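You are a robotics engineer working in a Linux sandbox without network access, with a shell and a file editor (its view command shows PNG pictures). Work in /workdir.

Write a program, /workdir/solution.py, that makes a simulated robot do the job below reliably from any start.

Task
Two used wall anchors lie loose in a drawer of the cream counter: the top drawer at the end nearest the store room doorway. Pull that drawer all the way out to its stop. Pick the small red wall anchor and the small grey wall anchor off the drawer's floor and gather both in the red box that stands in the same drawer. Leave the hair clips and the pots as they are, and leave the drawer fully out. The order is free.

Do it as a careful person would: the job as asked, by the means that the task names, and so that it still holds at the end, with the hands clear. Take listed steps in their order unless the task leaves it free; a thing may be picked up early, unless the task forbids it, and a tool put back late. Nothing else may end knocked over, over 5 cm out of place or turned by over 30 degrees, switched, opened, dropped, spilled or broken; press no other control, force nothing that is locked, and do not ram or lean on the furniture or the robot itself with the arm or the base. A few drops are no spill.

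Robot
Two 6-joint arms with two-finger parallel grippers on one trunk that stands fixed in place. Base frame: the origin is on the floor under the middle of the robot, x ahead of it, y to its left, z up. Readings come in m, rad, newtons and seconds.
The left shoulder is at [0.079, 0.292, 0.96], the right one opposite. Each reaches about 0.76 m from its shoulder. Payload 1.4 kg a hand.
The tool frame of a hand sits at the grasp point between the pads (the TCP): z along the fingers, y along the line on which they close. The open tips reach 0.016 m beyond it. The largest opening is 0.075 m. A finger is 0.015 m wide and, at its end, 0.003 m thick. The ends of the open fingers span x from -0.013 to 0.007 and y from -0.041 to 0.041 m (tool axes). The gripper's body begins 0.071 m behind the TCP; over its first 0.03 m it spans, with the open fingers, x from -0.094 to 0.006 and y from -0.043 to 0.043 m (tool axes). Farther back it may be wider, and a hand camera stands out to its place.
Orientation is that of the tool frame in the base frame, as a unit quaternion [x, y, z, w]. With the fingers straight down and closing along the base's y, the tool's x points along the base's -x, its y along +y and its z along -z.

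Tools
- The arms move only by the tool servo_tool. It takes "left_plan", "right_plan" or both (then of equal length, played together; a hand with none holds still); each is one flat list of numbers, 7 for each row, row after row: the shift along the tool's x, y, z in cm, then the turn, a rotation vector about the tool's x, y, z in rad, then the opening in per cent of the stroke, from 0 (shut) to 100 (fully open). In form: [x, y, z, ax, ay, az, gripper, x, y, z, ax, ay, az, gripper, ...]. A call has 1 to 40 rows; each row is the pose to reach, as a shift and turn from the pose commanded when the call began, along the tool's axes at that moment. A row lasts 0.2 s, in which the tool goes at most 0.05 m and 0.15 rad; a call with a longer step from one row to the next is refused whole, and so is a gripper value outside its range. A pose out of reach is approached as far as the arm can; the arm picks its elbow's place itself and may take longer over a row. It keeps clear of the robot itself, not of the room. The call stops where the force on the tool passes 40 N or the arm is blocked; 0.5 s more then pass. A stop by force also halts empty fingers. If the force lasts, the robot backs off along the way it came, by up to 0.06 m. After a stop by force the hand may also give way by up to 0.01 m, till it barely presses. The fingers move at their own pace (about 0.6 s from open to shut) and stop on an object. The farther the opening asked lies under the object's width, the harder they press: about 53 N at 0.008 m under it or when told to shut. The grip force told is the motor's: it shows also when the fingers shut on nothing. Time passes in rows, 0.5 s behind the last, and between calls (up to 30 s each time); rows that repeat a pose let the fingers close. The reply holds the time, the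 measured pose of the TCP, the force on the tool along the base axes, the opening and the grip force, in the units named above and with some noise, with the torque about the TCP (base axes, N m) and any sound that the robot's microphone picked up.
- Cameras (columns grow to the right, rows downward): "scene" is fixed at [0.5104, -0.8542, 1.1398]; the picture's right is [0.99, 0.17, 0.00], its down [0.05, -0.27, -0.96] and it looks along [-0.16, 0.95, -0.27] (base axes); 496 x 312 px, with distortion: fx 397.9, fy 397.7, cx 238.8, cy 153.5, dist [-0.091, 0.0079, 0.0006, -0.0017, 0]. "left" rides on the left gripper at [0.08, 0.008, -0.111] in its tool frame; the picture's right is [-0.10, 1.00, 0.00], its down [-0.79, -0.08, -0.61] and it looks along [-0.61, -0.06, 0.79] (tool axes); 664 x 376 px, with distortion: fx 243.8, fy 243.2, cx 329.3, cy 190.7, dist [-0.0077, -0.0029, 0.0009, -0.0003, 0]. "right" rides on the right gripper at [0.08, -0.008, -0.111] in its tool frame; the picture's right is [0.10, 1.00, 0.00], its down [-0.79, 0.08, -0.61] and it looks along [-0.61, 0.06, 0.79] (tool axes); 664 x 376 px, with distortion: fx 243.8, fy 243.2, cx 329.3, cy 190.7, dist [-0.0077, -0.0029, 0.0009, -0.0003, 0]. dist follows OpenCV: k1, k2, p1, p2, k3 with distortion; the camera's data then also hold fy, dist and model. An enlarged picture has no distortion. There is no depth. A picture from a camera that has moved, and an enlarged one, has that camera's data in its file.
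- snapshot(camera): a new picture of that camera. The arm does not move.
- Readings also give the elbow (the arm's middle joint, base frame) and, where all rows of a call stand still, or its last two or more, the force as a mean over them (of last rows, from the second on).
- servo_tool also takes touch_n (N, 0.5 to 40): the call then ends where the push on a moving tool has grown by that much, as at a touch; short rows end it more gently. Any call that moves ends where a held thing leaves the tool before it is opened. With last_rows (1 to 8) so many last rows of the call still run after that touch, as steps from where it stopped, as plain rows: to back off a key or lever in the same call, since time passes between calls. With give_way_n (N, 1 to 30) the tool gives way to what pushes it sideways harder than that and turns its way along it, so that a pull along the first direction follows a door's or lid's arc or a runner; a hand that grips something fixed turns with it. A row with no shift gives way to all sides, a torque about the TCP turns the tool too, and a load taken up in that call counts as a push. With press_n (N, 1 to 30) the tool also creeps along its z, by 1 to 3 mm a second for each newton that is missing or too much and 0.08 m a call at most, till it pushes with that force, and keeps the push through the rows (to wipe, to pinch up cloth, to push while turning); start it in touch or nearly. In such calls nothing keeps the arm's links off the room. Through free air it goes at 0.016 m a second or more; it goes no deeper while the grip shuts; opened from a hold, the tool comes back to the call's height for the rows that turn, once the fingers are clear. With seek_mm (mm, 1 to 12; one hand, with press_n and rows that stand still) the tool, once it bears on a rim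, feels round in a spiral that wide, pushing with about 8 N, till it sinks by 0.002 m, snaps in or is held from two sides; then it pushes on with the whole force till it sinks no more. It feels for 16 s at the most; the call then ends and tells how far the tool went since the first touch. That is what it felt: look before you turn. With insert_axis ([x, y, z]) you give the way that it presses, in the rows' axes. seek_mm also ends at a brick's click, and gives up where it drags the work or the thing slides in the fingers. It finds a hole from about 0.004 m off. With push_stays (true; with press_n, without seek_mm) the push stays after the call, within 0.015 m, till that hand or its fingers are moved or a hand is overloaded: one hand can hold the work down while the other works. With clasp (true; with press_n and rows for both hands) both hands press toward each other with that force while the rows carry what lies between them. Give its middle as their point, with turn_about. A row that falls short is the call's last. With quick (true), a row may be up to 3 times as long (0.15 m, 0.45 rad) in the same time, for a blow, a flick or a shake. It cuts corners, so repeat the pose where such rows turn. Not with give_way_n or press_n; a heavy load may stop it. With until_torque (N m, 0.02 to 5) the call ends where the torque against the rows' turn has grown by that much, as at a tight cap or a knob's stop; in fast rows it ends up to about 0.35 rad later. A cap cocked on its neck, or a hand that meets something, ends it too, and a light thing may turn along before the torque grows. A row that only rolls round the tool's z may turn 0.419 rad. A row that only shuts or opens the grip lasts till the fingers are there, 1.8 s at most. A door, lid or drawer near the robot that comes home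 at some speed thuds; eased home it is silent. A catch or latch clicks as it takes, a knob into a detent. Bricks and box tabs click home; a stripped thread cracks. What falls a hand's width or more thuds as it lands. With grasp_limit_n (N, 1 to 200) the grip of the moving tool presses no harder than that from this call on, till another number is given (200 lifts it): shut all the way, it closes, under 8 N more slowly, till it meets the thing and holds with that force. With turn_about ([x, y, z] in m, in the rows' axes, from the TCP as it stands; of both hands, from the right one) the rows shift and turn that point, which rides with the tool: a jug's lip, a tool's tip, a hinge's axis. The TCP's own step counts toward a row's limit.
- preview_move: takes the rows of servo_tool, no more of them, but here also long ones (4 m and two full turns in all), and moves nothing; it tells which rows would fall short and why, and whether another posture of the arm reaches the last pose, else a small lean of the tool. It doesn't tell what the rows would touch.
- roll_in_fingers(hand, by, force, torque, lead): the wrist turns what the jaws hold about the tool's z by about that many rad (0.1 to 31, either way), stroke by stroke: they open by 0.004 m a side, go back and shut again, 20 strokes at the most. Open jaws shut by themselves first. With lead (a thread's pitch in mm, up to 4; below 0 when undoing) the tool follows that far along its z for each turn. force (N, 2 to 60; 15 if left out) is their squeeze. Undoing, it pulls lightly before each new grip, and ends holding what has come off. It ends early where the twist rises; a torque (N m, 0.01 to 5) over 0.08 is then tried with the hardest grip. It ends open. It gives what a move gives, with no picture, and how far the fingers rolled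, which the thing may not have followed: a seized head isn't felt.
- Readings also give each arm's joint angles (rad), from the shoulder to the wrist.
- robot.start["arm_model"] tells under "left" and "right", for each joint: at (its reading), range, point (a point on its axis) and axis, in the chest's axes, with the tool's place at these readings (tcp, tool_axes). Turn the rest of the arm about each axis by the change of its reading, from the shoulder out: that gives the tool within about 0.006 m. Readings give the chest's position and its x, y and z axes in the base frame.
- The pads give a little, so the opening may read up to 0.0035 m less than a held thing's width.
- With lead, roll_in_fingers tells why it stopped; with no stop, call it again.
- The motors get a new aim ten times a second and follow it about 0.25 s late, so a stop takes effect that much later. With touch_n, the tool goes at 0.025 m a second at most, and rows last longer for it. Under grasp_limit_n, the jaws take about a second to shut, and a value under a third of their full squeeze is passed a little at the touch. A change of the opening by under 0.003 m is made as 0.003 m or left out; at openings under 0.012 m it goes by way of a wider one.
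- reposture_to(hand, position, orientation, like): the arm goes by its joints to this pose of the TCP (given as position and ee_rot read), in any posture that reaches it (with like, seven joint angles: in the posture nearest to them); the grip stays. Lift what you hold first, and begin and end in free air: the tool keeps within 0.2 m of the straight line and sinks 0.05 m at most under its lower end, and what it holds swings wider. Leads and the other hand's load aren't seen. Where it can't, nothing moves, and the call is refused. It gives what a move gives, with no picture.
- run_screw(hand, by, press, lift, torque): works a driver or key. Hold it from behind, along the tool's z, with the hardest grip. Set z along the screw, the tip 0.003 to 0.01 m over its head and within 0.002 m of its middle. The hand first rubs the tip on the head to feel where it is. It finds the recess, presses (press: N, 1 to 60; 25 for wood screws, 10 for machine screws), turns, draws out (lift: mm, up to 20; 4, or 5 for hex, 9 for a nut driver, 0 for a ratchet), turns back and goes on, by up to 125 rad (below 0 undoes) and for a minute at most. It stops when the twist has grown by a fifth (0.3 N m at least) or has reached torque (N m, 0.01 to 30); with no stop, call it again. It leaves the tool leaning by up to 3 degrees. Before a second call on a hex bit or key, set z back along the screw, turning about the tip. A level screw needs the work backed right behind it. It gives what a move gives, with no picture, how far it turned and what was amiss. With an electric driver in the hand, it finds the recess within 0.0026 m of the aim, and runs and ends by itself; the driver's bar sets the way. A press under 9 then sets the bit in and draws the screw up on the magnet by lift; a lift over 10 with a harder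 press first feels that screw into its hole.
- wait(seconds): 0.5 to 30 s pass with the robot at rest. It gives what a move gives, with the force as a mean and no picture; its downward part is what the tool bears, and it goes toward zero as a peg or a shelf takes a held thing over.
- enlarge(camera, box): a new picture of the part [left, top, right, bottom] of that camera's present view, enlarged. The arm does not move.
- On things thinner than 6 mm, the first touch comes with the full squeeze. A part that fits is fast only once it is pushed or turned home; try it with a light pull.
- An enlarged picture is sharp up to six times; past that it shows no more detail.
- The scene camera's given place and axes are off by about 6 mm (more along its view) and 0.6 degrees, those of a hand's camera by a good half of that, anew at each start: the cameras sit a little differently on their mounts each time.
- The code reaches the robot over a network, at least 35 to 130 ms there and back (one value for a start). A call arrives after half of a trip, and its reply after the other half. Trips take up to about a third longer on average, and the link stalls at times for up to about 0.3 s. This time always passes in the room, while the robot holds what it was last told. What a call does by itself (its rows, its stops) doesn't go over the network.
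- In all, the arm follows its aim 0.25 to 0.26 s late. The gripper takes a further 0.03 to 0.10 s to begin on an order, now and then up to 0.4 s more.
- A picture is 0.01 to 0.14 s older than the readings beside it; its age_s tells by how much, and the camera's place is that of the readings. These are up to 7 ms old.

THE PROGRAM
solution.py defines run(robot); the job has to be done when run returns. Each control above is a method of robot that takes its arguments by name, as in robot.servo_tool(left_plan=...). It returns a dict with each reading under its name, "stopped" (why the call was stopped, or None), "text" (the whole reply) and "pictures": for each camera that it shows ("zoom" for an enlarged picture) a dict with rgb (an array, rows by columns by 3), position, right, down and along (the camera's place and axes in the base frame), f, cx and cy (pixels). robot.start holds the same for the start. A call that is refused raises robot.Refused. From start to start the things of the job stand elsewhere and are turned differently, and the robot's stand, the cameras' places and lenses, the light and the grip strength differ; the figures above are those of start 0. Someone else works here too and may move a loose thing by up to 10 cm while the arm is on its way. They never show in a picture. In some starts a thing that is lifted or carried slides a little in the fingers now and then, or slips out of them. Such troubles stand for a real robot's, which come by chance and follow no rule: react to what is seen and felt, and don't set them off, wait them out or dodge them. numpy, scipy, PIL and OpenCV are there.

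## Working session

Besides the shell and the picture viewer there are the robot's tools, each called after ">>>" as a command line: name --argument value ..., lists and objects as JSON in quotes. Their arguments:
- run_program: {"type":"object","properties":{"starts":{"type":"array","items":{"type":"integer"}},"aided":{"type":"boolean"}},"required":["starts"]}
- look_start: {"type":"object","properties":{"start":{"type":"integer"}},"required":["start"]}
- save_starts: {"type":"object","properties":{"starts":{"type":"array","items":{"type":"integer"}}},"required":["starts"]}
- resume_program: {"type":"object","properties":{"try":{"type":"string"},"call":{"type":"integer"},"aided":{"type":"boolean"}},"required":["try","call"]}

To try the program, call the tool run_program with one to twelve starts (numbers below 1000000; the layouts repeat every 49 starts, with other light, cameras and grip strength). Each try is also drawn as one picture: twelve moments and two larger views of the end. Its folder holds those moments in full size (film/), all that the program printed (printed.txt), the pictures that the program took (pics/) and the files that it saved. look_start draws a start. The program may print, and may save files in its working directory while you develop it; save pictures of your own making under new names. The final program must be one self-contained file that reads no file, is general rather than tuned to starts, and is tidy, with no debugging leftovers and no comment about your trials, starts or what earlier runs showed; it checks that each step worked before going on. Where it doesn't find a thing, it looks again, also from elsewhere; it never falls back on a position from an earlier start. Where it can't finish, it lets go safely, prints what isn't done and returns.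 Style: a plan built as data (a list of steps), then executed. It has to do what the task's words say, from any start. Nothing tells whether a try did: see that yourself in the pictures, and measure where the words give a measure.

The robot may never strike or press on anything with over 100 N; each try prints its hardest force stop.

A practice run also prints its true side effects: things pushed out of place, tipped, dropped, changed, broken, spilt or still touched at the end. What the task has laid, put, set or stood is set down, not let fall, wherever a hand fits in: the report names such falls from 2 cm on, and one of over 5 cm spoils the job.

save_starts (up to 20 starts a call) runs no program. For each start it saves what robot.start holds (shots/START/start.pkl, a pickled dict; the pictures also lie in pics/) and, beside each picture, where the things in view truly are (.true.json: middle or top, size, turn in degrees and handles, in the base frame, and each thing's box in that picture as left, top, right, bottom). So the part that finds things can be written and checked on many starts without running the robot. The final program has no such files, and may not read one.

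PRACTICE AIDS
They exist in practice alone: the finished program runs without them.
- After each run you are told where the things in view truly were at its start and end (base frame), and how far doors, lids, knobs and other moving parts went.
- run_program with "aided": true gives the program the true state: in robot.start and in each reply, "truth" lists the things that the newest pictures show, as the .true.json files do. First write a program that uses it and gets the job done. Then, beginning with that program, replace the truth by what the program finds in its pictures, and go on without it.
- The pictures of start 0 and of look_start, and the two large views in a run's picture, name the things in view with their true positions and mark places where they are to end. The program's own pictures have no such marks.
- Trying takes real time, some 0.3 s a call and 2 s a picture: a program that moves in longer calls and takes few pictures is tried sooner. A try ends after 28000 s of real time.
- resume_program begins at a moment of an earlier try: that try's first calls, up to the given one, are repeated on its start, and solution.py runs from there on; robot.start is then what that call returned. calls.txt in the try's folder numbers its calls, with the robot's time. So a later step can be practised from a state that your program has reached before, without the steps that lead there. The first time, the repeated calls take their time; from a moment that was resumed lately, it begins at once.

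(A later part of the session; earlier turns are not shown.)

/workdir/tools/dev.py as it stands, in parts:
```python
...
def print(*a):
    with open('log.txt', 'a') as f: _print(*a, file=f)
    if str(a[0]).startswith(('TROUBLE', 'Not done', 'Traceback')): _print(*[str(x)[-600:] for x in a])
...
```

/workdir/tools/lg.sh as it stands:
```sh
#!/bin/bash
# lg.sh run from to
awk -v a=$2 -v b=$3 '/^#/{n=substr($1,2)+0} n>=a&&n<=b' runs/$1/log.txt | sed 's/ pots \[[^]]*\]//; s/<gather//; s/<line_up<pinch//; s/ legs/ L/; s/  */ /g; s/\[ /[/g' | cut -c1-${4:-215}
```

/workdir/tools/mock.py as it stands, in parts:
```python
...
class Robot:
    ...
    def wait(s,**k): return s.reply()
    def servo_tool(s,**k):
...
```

```bash
cd /workdir && tools/lg.sh 010_start7 72 200 | grep -v "^#.*r settle\|park" | sed -n '28,75p'; tools/lg.sh 010_start2 26 30
```

```text
#100 LOOK l True 131/147 chi9 step [-0.2 1.6 0.7] [0.6 0.5 0.4] out 389.8 box(108 -147 y126) grey(279 -199 y1 n2) TRUE out 388.7 s(123 -128 719 y105) w(280 -198 700 y3) 2.1s
#101 t418 l travel<close_in L2 at [282.5 -186.9 779.2] lag [3. 0.1 8.1] 0.6d F [-1.9 2.4 0.6] w 55.8 
#102 LOOK l True 128/151 chi4 step [-2.7 -1.3 -0.2] [0.2 -0.1 -0.1] out 389.8 box(108 -147 y126) grey(276 -199 y4 n3) TRUE out 388.7 s(123 -128 719 y105) w(280 -198 700 y3) 2.4s
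#103 t421 l settle<close_in L1 at [277.9 -184.8 769.7] lag [1.4 1.4 -1.3] 0.2d F [3.9 -2.8 0.3] w 55.8 
#104 t424 l settle<close_in L1 at [278.7 -186.4 736.1] lag [2.3 -0.3 8.1] 0.4d F [-3.5 3.5 1.8] w 55.8 
#105 t425 l settle<close_in L1 at [278.7 -187.6 729.4] lag [4.5 -1.7 9.5] 0.9d F [-0.3 1.7 1.8] w 55.8 
#106 LOOK l True 56/77 chi1 step [0.4 -0.1 -1. ] [0. -0. -0.1] out 389.8 grey(276 -199 y4 n3) TRUE out 388.7 s(123 -128 719 y105) w(280 -198 700 y3) 1.9s
#107 t434 l travel<survey<search L1 at [171.6 117.5 917.5] lag [1.6 -2.5 -2.5] 0.8d F [0.3 -1. -0.8] w 0.0 
#108 LOOK l True 208/230 chi5 step [-0.7 1.3 -0.5] [-0.6 -0.8 -0.4] out 389.8 box(122 -130 y105) grey(280 -201 y1 n4) TRUE out 388.7 w(126 -138 703 y94) s(123 -128 719 y105) w(280 -198 700 y3) 3.0s
 GRASP right yaw,lean,roll [-90. -5. 2.] off 0.0 open 0.056 cost 5.18 z 713.4 30.8s
#110 t473 r travel<close_in L2 at [278.5 -197.7 846.7] lag [-2.1 2.1 3.4] 0.4d F [-6.6 -3.1 -0.7] w 56.4 
#111 LOOK r True 196/229 chi4 step [0.9 2.8 -0.3] [-0.2 -0.5 -0.2] out 389.8 box(113 -133 y104) grey(280 -201 y1 n4) TRUE out 388.7 w(126 -138 703 y94) s(123 -128 719 y105) w(280 -198 700 y3) 2.7s
#112 t478 r travel<close_in L2 at [282.2 -197.4 779.9] lag [1.6 2.4 8.5] 1.0d F [-4.7 -1.9 2.5] w 56.4 
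#113 LOOK r True 153/170 chi1 step [0.7 -0.2 1. ] [0.1 0.2 0.2] out 389.8 box(105 -139 y118) grey(280 -201 y1 n4) TRUE out 388.7 w(126 -138 703 y94) s(123 -128 719 y105) w(280 -198 700 y3) 2.6s
#117 LOOK r True 85/107 chi1 step [0. -0.4 -0. ] [0. 0.1 0.2] out 389.8 box(105 -139 y118) grey(280 -201 y1 n4) TRUE out 388.7 w(126 -138 703 y94) s(123 -128 719 y105) w(280 -198 700 y3) 2.3s
#118 t490 r touch_down<pinch L1 at [278.9 -200. 712.4] lag [0.8 3. 10.4] 0.5d F [-3.4 -1.1 4.3] w 56.4 
#119 t491 r pinch L1 at [281.3 -199.3 712.4] lag [3.2 3.7 10.8] 1.0d F [2.9 1.7 1.1] w 36.7 
TROUBLE put the grey anchor in the box - there is no room to reach into the box
#120 t522 r touch_down<lay<recover L1 at [281.3 -200.1 711.8] lag [3.8 3.3 10.3] 0.9d F [-0.2 0.6 3.7] w 36.7 
#121 t523 r grip<lay<recover L1 at [279.4 -200.2 712.2] lag [1.9 3.2 10.6] 0.5d F [-3.5 -1. 3.6] w 47.6 
#122 t525 r back_off<lay<recover L1 at [275.6 -201.7 775. ] lag [-3.8 -1.5 -9.2] 1.3d F [0. -0.1 -1.7] w 47.9 
#123 t532 r travel<survey<search L1 at [171.3 -59.8 916.3] lag [1.3 0.2 -3.7] 0.5d F [4.9 2.9 0.4] w 0.0 
#124 LOOK r True 239/272 chi6 step [-4.5 -1. 1.7] [0.3 0.2 -0.5] out 389.8 box(105 -139 y118) grey(284 -201 y180 n1) TRUE out 387.6 w(126 -138 703 y94) s(123 -128 719 y105) w(283 -200 700 y1) 3.0s
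#125 t539 r travel<survey L1 at [169.3 -120.2 920.2] lag [-0.7 -0.2 0.2] 0.5d F [-6.8 -4.9 -1.7] w 0.0 
#126 LOOK r True 200/234 chi2 step [0.7 0.8 0.2] [-0. -0.3 0. ] out 389.8 box(122 -130 y105) grey(283 -200 y1 n2) TRUE out 387.6 w(126 -138 703 y94) s(123 -128 719 y105) w(283 -200 700 y1) 3.2s
 GRASP right yaw,lean,roll [-90. -5. 2.] off 0.0 open 0.056 cost 4.95 z 713.4 31.9s
#127 t571 r travel<close_in L1 at [282.2 -199. 847.5] lag [-1.4 -0.3 4.1] 0.6d F [-3.4 -1.4 -0.3] w 55.8 
#128 LOOK r True 196/228 chi4 step [1. 3.2 -1.4] [-0.2 -0.7 0. ] out 389.8 box(110 -135 y106) grey(283 -200 y1 n2) TRUE out 387.6 w(126 -138 703 y94) s(123 -128 719 y105) w(283 -200 700 y1) 2.8s
#129 t576 r travel<close_in L2 at [285.5 -196. 778.3] lag [1.8 2.7 6.9] 1.1d F [-1.5 -0.2 1.7] w 55.8 
#130 LOOK r True 149/170 chi1 step [0.7 0.2 1.5] [0.1 0.3 0. ] out 389.8 box(104 -137 y112) grey(283 -200 y1 n2) TRUE out 387.6 w(126 -138 703 y94) s(123 -128 719 y105) w(283 -200 700 y1) 2.6s
#134 LOOK r True 94/109 chi0 step [0.1 -0.6 0.3] [0.1 0.1 0.1] out 389.8 box(104 -137 y112) grey(283 -200 y1 n2) TRUE out 387.6 w(126 -138 703 y94) s(123 -128 719 y105) w(283 -200 700 y1) 2.3s
#135 t588 r touch_down<pinch L1 at [282.1 -199.7 712.6] lag [0.1 2.2 10.8] 0.3d F [-5.8 -1.9 3.2] w 55.4 
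#136 t590 r pinch L1 at [284. -199.1 712.2] lag [2. 2.8 10.8] 0.6d F [-2.3 -0.6 3.5] w 36.7 
TROUBLE put the grey anchor in the box - there is no room to reach into the box
#137 t621 r touch_down<lay<recover L1 at [284.4 -199.6 712.2] lag [2.7 1.9 10.6] 0.6d F [-1.1 -0.2 3.4] w 36.7 
#138 t622 r grip<lay<recover L1 at [283.1 -199.7 712.3] lag [1.5 1.8 10.7] 0.4d F [-2.9 -1.9 4.1] w 47.6 
#139 t624 r back_off<lay<recover L1 at [278.2 -202. 775.5] lag [-4.9 -2.3 -8.7] 1.4d F [-0.2 0.5 -2.3] w 47.9 
#140 t632 r travel<survey<look_over L1 at [168.6 -1.7 912.6] lag [-1.4 -1.7 -7.4] 0.9d F [0.7 -0.4 -1.5] w 0.0 
#141 LOOK r True 240/253 chi5 step [-2.9 -0.4 4.5] [0. 0. -0.6] out 389.8 box(104 -137 y112) grey(291 -202 y0 n1) TRUE out 387.2 w(126 -138 703 y94) s(122 -128 719 y105) w(286 -201 700 y1) 3.1s
#142 t639 r travel<survey L1 at [240. -180.4 915. ] lag [0. -0.4 -5. ] 1.1d F [3.2 0.8 -0.2] w 0.0 
#143 LOOK r True 192/233 chi8 step [0.3 -1.2 -5.2] [-0.3 0.5 0.3] out 389.7 box(104 -137 y112) grey(286 -202 y0 n2) TRUE out 387.2 w(126 -138 703 y94) s(122 -128 719 y105) w(286 -201 700 y1) 2.7s
 GRASP left yaw,lean,roll [90. 45. 0.] off 0.0 open 0.056 cost 5.82 z 712.3 33.5s
#145 t680 l travel<close_in L2 at [285.9 -188.9 849.6] lag [0.2 1.3 7.3] 0.3d F [-1.1 2.2 1. ] w 56.1 
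#146 LOOK l True 131/155 chi9 step [1.9 -1.8 -3.9] [0.8 1. 0.1] out 389.7 box(104 -137 y112) grey(286 -202 y0 n2) TRUE out 387.2 w(126 -138 703 y94) s(122 -128 719 y105) w(286 -201 700 y1) 2.3s
#147 t685 l travel<close_in L2 at [287.9 -191.4 777.8] lag [2.2 -1.2 7.5] 0.9d F [-4.6 3.9 1.3] w 56.1 
#148 LOOK l True 129/151 chi9 step [-4. -1. 2.7] [0.1 -0.3 -0.2] out 389.7 box(104 -137 y112) grey(284 -201 y1 n3) TRUE out 387.2 w(126 -138 703 y94) s(122 -128 719 y105) w(286 -201 700 y1) 2.1s
#149 t688 l settle<close_in L1 at [284.7 -190.5 772.1] lag [0.5 -1.7 1.8] 0.5d F [-0.1 -0.7 0.9] w 56.1 
#150 t690 l settle<close_in L1 at [282.9 -189.1 731.8] lag [-1.3 -0.3 4.6] 0.5d F [-5.5 4.7 2.7] w 56.1 
#26 t67 l travel<close_in L1 at [280.9 -105.1 843. ] lag [-1.8 1.2 -0.5] 0.6d F [2.4 -4.1 -0.9] w 28.1 
#27 LOOK l True 161/207 chi2 step [-0.3 -4.3 1.5] [0.2 -0.3 -0.2] out 388.9 box(125 -146 y143) red(282 -111 y90 n3) grey(274 -178 y152 n3) TRUE out 390.0 w(283 -109 700 y90) s(127 -143 719 y143) w(275 -177 700 y149)
#28 t72 l travel<close_in L1 at [279.2 -104.1 764. ] lag [-2. 2.2 -7.5] 1.0d F [7. -7.7 -1.4] w 28.1 
#29 LOOK l True 97/123 chi6 step [-2. 1.4 1.4] [0.1 0.2 0.1] out 388.7 box(121 -147 y141) red(279 -112 y91 n4) grey(274 -178 y152 n3) TRUE out 390.0 w(283 -109 700 y90) s(127 -143 719 y143) w(275 -177 700 y149) 2.5s
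#30 t75 l settle<close_in L1 at [275.8 -104.1 762.9] lag [-2. 3.2 -8.5] 1.1d F [3.7 -4.2 -1. ] w 28.1 
```

```bash
cd /workdir && cp solution.py /tmp/sol_dev.py && cat > solution.py <<'EOF'
import numpy as np
from scipy.spatial.transform import Rotation
def run(robot):
    def show(tag,r): print(tag,'%.1f'%r['clock'],np.round(np.array(r['left_position'])*1000,1),r['left_ft_force'])
    for k in range(5): show('wait',robot.wait(seconds=0.5))
    r=robot.wait(seconds=0.5);R=Rotation.from_quat(r['left_ee_rot']).as_matrix()
    def go(dz,n,ease=False,hold=1):
        s=np.arange(1,n+1)/n
        if ease: s=0.5-0.5*np.cos(np.pi*s)
        s=np.r_[s,[1]*hold]
        rows=[[*(R.T@[0,0,dz*k/10]),0,0,0,37] for k in s]
        show(f'go {dz} n{n} {ease}',robot.servo_tool(left_plan=np.ravel(rows).tolist()))
        show('    w',robot.wait(seconds=0.5))
    for n,e in ((1,False),(2,False),(5,True),(10,True)):
        for dz in (-12,-8,12,8): go(dz,n,e)
EOF
```

```text
(no output)
```

>>> resume_program --try "runs/010_start2" --call 33

```text
start 2: the program ran to its end; ended at 128 s after 38 calls; force stops 0; side effects: none; picture: runs/011_start2/film.png
truly, at the start (base frame, m): grooming counter far right top drawer middle [0.759, 0.0, 0.729], slid to 0.0 (shut 0.0, open 0.39); hair brush middle [0.66, 0.212, 0.895], turned -88.0 degrees; electric toothbrush middle [0.74, -0.1, 0.988], turned -90.0 degrees
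truly, at the end (base frame, m): grooming counter far right top drawer middle [0.369, 0.0, 0.729], slid to 0.39 (shut 0.0, open 0.39); wall anchor middle [0.438, -0.109, 0.7], turned -90.0 degrees; spent battery box middle [0.282, -0.143, 0.719], turned -37.0 degrees; hair wax pot middle [0.56, -0.11, 0.716], turned 180.0 degrees; hair clip middle [0.425, 0.017, 0.699], turned -90.0 degrees; hair clip middle [0.393, 0.015, 0.699], turned -85.0 degrees; hair wax pot middle [0.56, -0.01, 0.716], turned 180.0 degrees; hair clip middle [0.366, 0.017, 0.699], turned -91.0 degrees; hair clip middle [0.335, 0.016, 0.699], turned -92.0 degrees; hair clip middle [0.305, 0.016, 0.699], turned -92.0 degrees; hair clip middle [0.425, 0.092, 0.699], turned -88.0 degrees; hair clip middle [0.275, 0.016, 0.699], turned -95.0 degrees; hair clip middle [0.394, 0.094, 0.699], turned -92.0 degrees; hair clip middle [0.365, 0.092, 0.699], turned -91.0 degrees; hair clip middle [0.335, 0.092, 0.699], turned -90.0 degrees; hair clip middle [0.305, 0.093, 0.699], turned -91.0 degrees
truly, parts that move: grooming counter far right top drawer slides from 0 (shut) to 390 (open) mm: 0 at the start, 0 to 390 on the way, 390 at the end; grooming counter far right second drawer slides from 0 (shut) to 390 (open) mm: 0 at the start, 0 to 0 on the way, 0 at the end
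wait 79.4 [ 436.6 -130.   800.2] [-6.2, 6.3, 1.0]
wait 80.4 [ 436.6 -130.   800.2] [-5.9, 6.1, 1.0]
wait 81.5 [ 436.6 -130.1  800.2] [-4.8, 6.5, 0.0]
wait 82.5 [ 436.6 -130.1  800.2] [-4.9, 5.0, -0.3]
wait 83.5 [ 436.6 -130.1  800.2] [-5.1, 6.8, 0.7]
go -12 n1 False 85.5 [ 436.  -129.6  789. ] [-4.9, 4.7, 1.0]
    w 86.6 [ 436.  -129.6  789. ] [-4.5, 5.8, 0.5]
go -8 n1 False 87.5 [ 436.9 -130.8  782.8] [1.6, -1.5, 0.3]
    w 88.6 [ 436.9 -130.7  782.6] [1.1, 0.1, 1.2]
go 12 n1 False 89.5 [ 434.7 -128.   785.2] [-3.8, 3.8, -0.5]
    w 90.6 [ 434.6 -128.1  785.2] [-3.6, 3.5, 0.7]
go 8 n1 False 91.7 [ 435.9 -129.6  796.4] [-8.1, 10.2, 0.9]
    w 92.8 [ 436.3 -129.7  796.9] [-3.5, 4.3, -0.1]
go -12 n2 False 93.9 [ 434.3 -129.3  783.5] [-6.6, 7.3, -0.5]
    w 95.0 [ 435.  -128.9  784.3] [-4.2, 4.8, 0.0]
go -8 n2 False 96.1 [ 436.  -129.8  779.4] [-3.5, 3.9, 0.6]
    w 97.2 [ 436.  -129.8  779.4] [-3.5, 5.0, 0.1]
go 12 n2 False 98.3 [ 436.5 -130.   788.8] [-4.0, 4.8, 0.1]
    w 99.3 [ 436.5 -130.1  788.8] [-4.1, 4.6, -0.5]
go 8 n2 False 100.5 [ 435.8 -128.8  794.2] [-4.0, 4.8, 0.2]
    w 101.5 [ 435.8 -128.9  794.2] [-4.1, 4.8, -0.4]
go -12 n5 True 103.3 [ 436.5 -130.5  788.9] [-1.7, 1.7, 0.8]
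    w 104.3 [ 436.5 -130.5  788.9] [-1.0, 1.9, 0.8]
go -8 n5 True 106.1 [ 436.3 -130.1  780.1] [-1.0, 0.7, 1.1]
    w 107.1 [ 436.3 -130.1  780.1] [-1.5, 1.6, 1.1]
go 12 n5 True 108.9 [ 435.4 -129.   785.9] [-4.5, 6.1, -0.6]
    w 109.9 [ 435.5 -129.1  786. ] [-3.6, 3.8, -0.3]
go 8 n5 True 111.7 [ 435.3 -128.9  791.8] [-2.4, 3.9, -1.0]
    w 112.7 [ 435.3 -128.9  791.8] [-4.2, 3.7, -0.9]
go -12 n10 True 115.5 [ 435.8 -129.7  785.4] [0.6, -2.4, 1.2]
    w 116.5 [ 435.8 -129.7  785.4] [0.5, -1.3, 0.7]
go -8 n10 True 119.3 [ 434.7 -128.5  774.6] [-1.0, 0.8, 0.8]
    w 120.3 [ 434.7 -128.6  774.7] [-1.3, 1.7, 0.4]
go 12 n10 True 123.1 [ 435.3 -129.1  785.5] [0.4, -0.3, -1.0]
    w 124.1 [ 435.2 -129.1  785.4] [-1.1, 1.8, -0.2]
go 8 n10 True 126.9 [ 437.1 -130.4  796.1] [-0.8, 1.3, 1.2]
    w 127.9 [ 437.1 -130.4  796.1] [0.2, 0.7, 0.3]
```

```bash
cd /workdir && ls && wc -l src/*.py tools/*.py && cat tools/build.sh && cat src/a_model.py
```

```text
pics
runs
shots
solution.py
src
src_v1
start0
tools
view
   254 src/a_model.py
   312 src/b_see.py
   248 src/c_find.py
   203 src/d_move.py
   385 src/e_task.py
    57 tools/dev.py
   169 tools/fit0.py
    31 tools/geo.py
    67 tools/lib0.py
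    81 tools/mock.py
    16 tools/mont.py
  1402 tools/prog.py
    22 tools/rp.py
    10 tools/t1.py
    28 tools/t10.py
    21 tools/t11.py
     9 tools/t12.py
    40 tools/t2.py
    27 tools/t3.py
    24 tools/t4.py
    28 tools/t5.py
    35 tools/t6.py
    47 tools/t7.py
    31 tools/t8.py
    16 tools/t9.py
  3563 total
#!/bin/bash
# build.sh [devtail]
cd /workdir; cat src/[a-y]_*.py > tools/prog.py
if [ -n "$1" ]; then cat tools/prog.py "$@" > solution.py; fi
"""Pull the top drawer of the cream counter out to its stop and gather its two wall anchors in its red box.

The arms' readings are off by several degrees, so each hand picture is fitted to the counter's edges; the fits
tell where the counter stands, how far the drawer is out and how each arm differs from its readings.
Unless said otherwise, poses are in the counter's frame: origin on the ground under the shut drawer's handle,
x into the counter, y to the left, z up.
"""
from collections import namedtuple
from contextlib import suppress
from itertools import product

import cv2
import numpy as np
from scipy.ndimage import gaussian_filter1d, map_coordinates
from scipy.optimize import least_squares
from scipy.spatial.transform import Rotation


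class Trouble(Exception):
    """A step did not work."""


# ---------------------------------------------------------------------------------------------------- poses

UP = np.array([0.0, 0.0, 1.0])
inv = np.linalg.inv


def norm(v):
    return np.linalg.norm(v, axis=-1)


def unit(v):
    return v / norm(v)[..., None]


def dot(a, b):
    return (a * b).sum(-1)


def grid(*axes):
    """Every combination of the given values, one a row."""
    return np.stack(np.meshgrid(*axes, indexing="ij"), -1).reshape(-1, len(axes))


def frame(position, axes):
    out = np.zeros(np.broadcast_shapes(np.shape(position)[:-1], np.shape(axes)[:-2]) + (4, 4))
    out[..., :3, :3], out[..., :3, 3], out[..., 3, 3] = axes, position, 1
    return out


def pose(position=(0, 0, 0), turn=(0, 0, 0)):
    return frame(position, Rotation.from_rotvec(np.array(turn, float)).as_matrix())


def nudge(step):
    """The pose of a shift and a rotation vector, six numbers."""
    return pose(step[..., :3], step[..., 3:6])


def between(a, b):
    """Shift and rotation vector from pose a to pose b, in the axes of a."""
    step = inv(a) @ b
    return np.concatenate([step[..., :3, 3], Rotation.from_matrix(step[..., :3, :3]).as_rotvec()], -1)


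def carried(poses, points):
    return points @ np.swapaxes(poses[..., :3, :3], -1, -2) + poses[..., None, :3, 3]


def shifted(poses, by):
    return frame(poses[..., :3, 3] + by, poses[..., :3, :3])


def line(a, b, count=10):
    """Poses on the straight way from a to b."""
    return a @ nudge(np.linspace(0, 1, count)[:, None] * between(a, b))


def hand_axes(angles):
    """Fingers down, then (degrees) turned about the vertical, leant toward their backs and toward the tool's y."""
    return Rotation.from_euler("ZYX", np.multiply(angles, [1, -1, 1]), degrees=True).as_matrix() * [-1, 1, -1]


def heading(angle):
    return np.stack([np.cos(angle), np.sin(angle), np.zeros_like(angle)], -1)


# ------------------------------------------------------------------------------------------------- the robot

SIDE = {"left": 1, "right": -1}
STROKE = 0.075
SHOULDER_OUT, UPPER_ARM, FOREARM, WRIST, ELBOW_BEND = 0.02, 0.264, 0.2522, 0.0739, 0.2403
TOOL_LENGTH, TOOL_OFFSET = 0.1666, 0.0435
JOINT_LOW = np.array([-2.58, -1.535, 0.4, -1.535, 0.035, -2.059])
JOINT_HIGH = np.array([3.0, 2.059, 3.054, 1.535, 3.106, 2.059])
BEAM = np.array([[-0.1, -0.46, 0.82], [0.16, 0.46, 0.875]])
TIP = 0.016
FINGER_Z = [-0.067, -0.055, -0.04, -0.02, -0.01, 0.0, 0.008, TIP]
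FINGER_BACK = [-0.094, -0.094, -0.062, -0.04, -0.03, -0.02, -0.012, -0.004]
FINGER_THICK = [0.027, 0.024, 0.018, 0.01, 0.0065, 0.0046, 0.0033, 0.003]
FINGER_FRONT = 0.007


def arm_base(hand):
    return np.array([0.06, 0.3 * SIDE[hand], 0.96])


def arm_chain(hand, q):
    """For joint angles q: the tool's pose, the elbow, the first wrist joint, the second one and its axis."""
    q1, q2, q3, q4, q5, q6 = (q[..., k, None] for k in range(6))
    side = SIDE[hand]
    out = heading(-side * q1[..., 0])
    across = np.cross(UP, out)

    def link(pitch):
        return out * np.sin(pitch) + UP * np.cos(pitch)

    elbow = arm_base(hand) + SHOULDER_OUT * out + UPPER_ARM * link(q2)
    knuckle = elbow + FOREARM * link(q2 + q3 - ELBOW_BEND)
    along = link(q2 + q3 + q4)
    wrist, axis = knuckle + WRIST * along, np.cross(across, along)
    z = along * np.sin(q5) - side * across * np.cos(q5)
    x = axis * np.cos(q6) - side * np.cross(z, axis) * np.sin(q6)
    tool = frame(wrist + TOOL_LENGTH * z + TOOL_OFFSET * x, np.stack([x, np.cross(z, x), z], -1))
    return tool, elbow, knuckle, wrist, axis


def arm_joints(hand, tool):
    """Joint angles for tool poses; beyond the arm's reach the elbow comes out stretched, which is out of range."""
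    side, x, z = SIDE[hand], tool[..., :3, 0], tool[..., :3, 2]
    wrist = tool[..., :3, 3] - TOOL_LENGTH * z - TOOL_OFFSET * x - arm_base(hand)
    swing = np.arctan2(wrist[..., 1], wrist[..., 0])
    out = heading(swing)
    across = np.cross(UP, out)
    pitch = np.arctan2(dot(z, out), z[..., 2]) % (2 * np.pi)
    along = out * np.sin(pitch)[..., None] + UP * np.cos(pitch)[..., None]
    knuckle, axis = wrist - WRIST * along, np.cross(across, along)
    far, high = dot(knuckle, out) - SHOULDER_OUT, knuckle[..., 2]
    bend = np.arccos(np.clip((far**2 + high**2 - UPPER_ARM**2 - FOREARM**2) / (2 * UPPER_ARM * FOREARM), -1, 1))
    q2 = np.arctan2(far, high) - np.arctan2(FOREARM * np.sin(bend), UPPER_ARM + FOREARM * np.cos(bend))
    q3 = bend + ELBOW_BEND
    q5 = np.arccos(np.clip(-side * dot(z, across), -1, 1))
    q6 = -side * np.arctan2(dot(np.cross(axis, x), z), dot(axis, x))
    return np.stack([-side * swing, q2, q3, pitch - q2 - q3, q5, q6], -1)


def joint_room(q):
    """How far the joint nearest to an end of its range is from it."""
    return np.minimum(q - JOINT_LOW, JOINT_HIGH - q).min(-1)


def finger_points(opening, side):
    """Points on the edges of one finger, in the tool's frame."""
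    z = np.r_[np.arange(TIP, -0.04, -0.005), -0.047, -0.055, -0.067]
    back, outer = np.interp(z, FINGER_Z, FINGER_BACK), opening / 2 + np.interp(z, FINGER_Z, FINGER_THICK)
    front, inner = np.full_like(z, FINGER_FRONT), np.full_like(z, opening / 2)
    edges = (front, inner), (front, outer), ((front + back) / 2, outer), (back, outer), (back, inner)
    return np.concatenate([np.c_[x, side * y, z] for x, y in edges])


def body_points(opening):
    half = max(0.043, opening / 2 + 0.025)
    return grid(np.linspace(-0.094, 0.006, 7), np.linspace(-half, half, 6), [-0.067, -0.09])


def arm_balls(hand, q, opening):
    """Centres and radii of balls that stand for the hand and forearm, at each row of joint angles."""
    tool, elbow, knuckle, wrist, axis = arm_chain(hand, q)
    rigid = [(np.r_[finger_points(opening, 1), finger_points(opening, -1)], 0.0), (body_points(opening), 0.002),
             (grid([-TOOL_OFFSET], [0], np.linspace(-0.11, -0.19, 5)), 0.031), ([[-0.08, 0, -0.105]], 0.017),
             (grid(np.linspace(0, 0.07, 6), [0.008 * SIDE[hand]], [-0.126]), 0.008),
             ([[0.086, 0.008 * SIDE[hand], -0.125]], 0.02)]
    parts = [(carried(tool, np.array(points)), radius) for points, radius in rigid]
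    along = unit(wrist - knuckle)
    rim = [wrist - 0.082 * axis + 0.025 * (np.cos(a) * along + np.sin(a) * np.cross(axis, along))
           for a in np.arange(8) * np.pi / 4]
    parts += [(np.stack(rim, -2), 0.014), ((wrist - 0.05 * axis)[..., None, :], 0.038),
              (np.linspace(knuckle, elbow, 6, axis=-2), 0.042)]
    return np.concatenate([p for p, _ in parts], -2), np.concatenate([np.full(p.shape[-2], r) for p, r in parts])


# ---------------------------------------------------------------------------------------------- the furniture

FACE, HALF_FRONT, NEXT_DOOR = 0.033, 0.2494, 0.751
GAPS_Z, PLINTH_Z = (0.665, 0.477, 0.2896), 0.1
HANDLE_Z, HANDLE_PITCH, HANDLE_HALF, HANDLE_RADIUS = 0.771, 0.1895, 0.0646, 0.0057
TOP_FRONT, TOP_END, TOP_UNDER, TOP_Z = 0.0148, -0.2606, 0.8544, 0.88
PANEL_BACK, PANEL_LOW, PANEL_TOP = 0.0508, 0.67, 0.8476
INNER_FRONT, INNER_BACK, INNER_SIDE, OUTER_SIDE, WALL_TOP, FLOOR = 0.0607, 0.513, 0.2136, 0.2239, 0.796, 0.696
TRAVEL = 0.39


def furniture(out):
    """Solid blocks (low corner, high corner) of the counter with its drawer `out` metres out."""
    drawer = np.array([[[FACE, -HALF_FRONT, PANEL_LOW], [PANEL_BACK, HALF_FRONT, PANEL_TOP]],
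                       [[FACE, -OUTER_SIDE, PANEL_LOW], [INNER_FRONT, OUTER_SIDE, WALL_TOP]],
                       [[FACE, -OUTER_SIDE, PANEL_LOW], [INNER_BACK, -INNER_SIDE, WALL_TOP]],
                       [[FACE, INNER_SIDE, PANEL_LOW], [INNER_BACK, OUTER_SIDE, WALL_TOP]],
                       [[FACE, -OUTER_SIDE, PANEL_LOW], [INNER_BACK, OUTER_SIDE, FLOOR]]]) - [out, 0, 0]
    return np.r_[[[[TOP_FRONT, TOP_END, TOP_UNDER], [0.65, 2, TOP_Z]]], drawer]


def surroundings(out):
    """Blocks to keep out of besides: the handle, the carcass, the doorway's wall and what stands on the worktop."""
    return np.array([[[-out - HANDLE_RADIUS, -HANDLE_HALF, HANDLE_Z - HANDLE_RADIUS],
                      [FACE - out, HANDLE_HALF, HANDLE_Z + HANDLE_RADIUS]],
                     [[FACE, OUTER_SIDE, 0], [1, 2, TOP_Z]], [[FACE, -1, 0], [1, -OUTER_SIDE, TOP_Z]],
                     [[FACE, -1, TOP_UNDER - 0.02], [1, 2, TOP_Z]], [[-0.02, -1, 0], [1, -0.29, 2]],
                     [[0.07, -1, TOP_Z], [1, 2, 0.96]], [[0.16, -1, TOP_Z], [1, 2, 1.15]]])


def block_distance(points, blocks):
    """Signed distance from points to the nearest of the blocks."""
    over = np.abs(points[..., None, :] - blocks.mean(1)) - (blocks[:, 1] - blocks[:, 0]) / 2
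    return (norm(np.maximum(over, 0)) + np.minimum(over.max(-1), 0)).min(-1)


def hidden(eye, points, blocks):
    """Whether a block stands between the eye and each point."""
    ray = points - eye + 1e-9
    covered = np.zeros(ray.shape[:-1], bool)
    for low, high in blocks:
        a, b = (low + 0.0015 - eye) / ray, (high - 0.0015 - eye) / ray
        enter, leave = np.minimum(a, b).max(-1), np.maximum(a, b).min(-1)
        covered |= (enter < leave) & (enter < 1) & (leave > 0)
    return covered


def counter_edges(out, shut):
    """The counter's straight edges: how each looks, and its two ends."""
    edges = [("wood", (TOP_FRONT, TOP_END, TOP_UNDER), (TOP_FRONT, 1.2, TOP_UNDER)),
             ("step", (TOP_FRONT, TOP_END, TOP_Z), (TOP_FRONT, 1.2, TOP_Z)),
             ("step", (TOP_FRONT, TOP_END, TOP_Z), (0.5, TOP_END, TOP_Z)),
             ("gap", (FACE, HALF_FRONT + 0.001, PLINTH_Z), (FACE, HALF_FRONT + 0.001, 0.82 if shut else 0.65)),
             ("gap", (FACE, NEXT_DOOR, PLINTH_Z), (FACE, NEXT_DOOR, 0.65))]
    for z in HANDLE_Z - HANDLE_PITCH * np.arange(4 if shut else 1):
        edges.append(("bar", (-out, 0.012 - HANDLE_HALF, z), (-out, HANDLE_HALF - 0.012, z)))
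        edges += [("bar", (0.012 - out, y, z), (FACE - 0.003 - out, y, z)) for y in (HANDLE_HALF, -HANDLE_HALF)]
    if shut:
        edges += [("gap", (FACE, -HALF_FRONT, z), (FACE, HALF_FRONT, z)) for z in GAPS_Z]
        edges += [("step", (FACE, -HALF_FRONT, PLINTH_Z), (FACE, 1.2, PLINTH_Z)),
                  ("step", (FACE, 0.001 - HALF_FRONT, PLINTH_Z), (FACE, 0.001 - HALF_FRONT, 0.82))]
    else:
        edges += [(kind, (x - out, -half, z), (x - out, half, z)) for kind, x, half, z in (
            ("step", FACE, HALF_FRONT, PANEL_TOP), ("step", PANEL_BACK, HALF_FRONT, PANEL_TOP),
            ("step", INNER_FRONT, INNER_SIDE, WALL_TOP), ("soft", INNER_FRONT, INNER_SIDE, FLOOR),
            ("soft", INNER_BACK, INNER_SIDE, FLOOR))]
        edges += [(kind, (near - out, side * y, z), (far, side * y, z)) for side in (1, -1) for kind, near, far, y, z in (
            ("step", FACE, PANEL_BACK - out, HALF_FRONT, PANEL_TOP), ("step", INNER_FRONT, FACE, INNER_SIDE, WALL_TOP),
            ("step", INNER_FRONT, FACE, OUTER_SIDE, WALL_TOP), ("soft", INNER_FRONT, FACE, INNER_SIDE, FLOOR))]
    return [np.array(column) for column in zip(*edges)]
```

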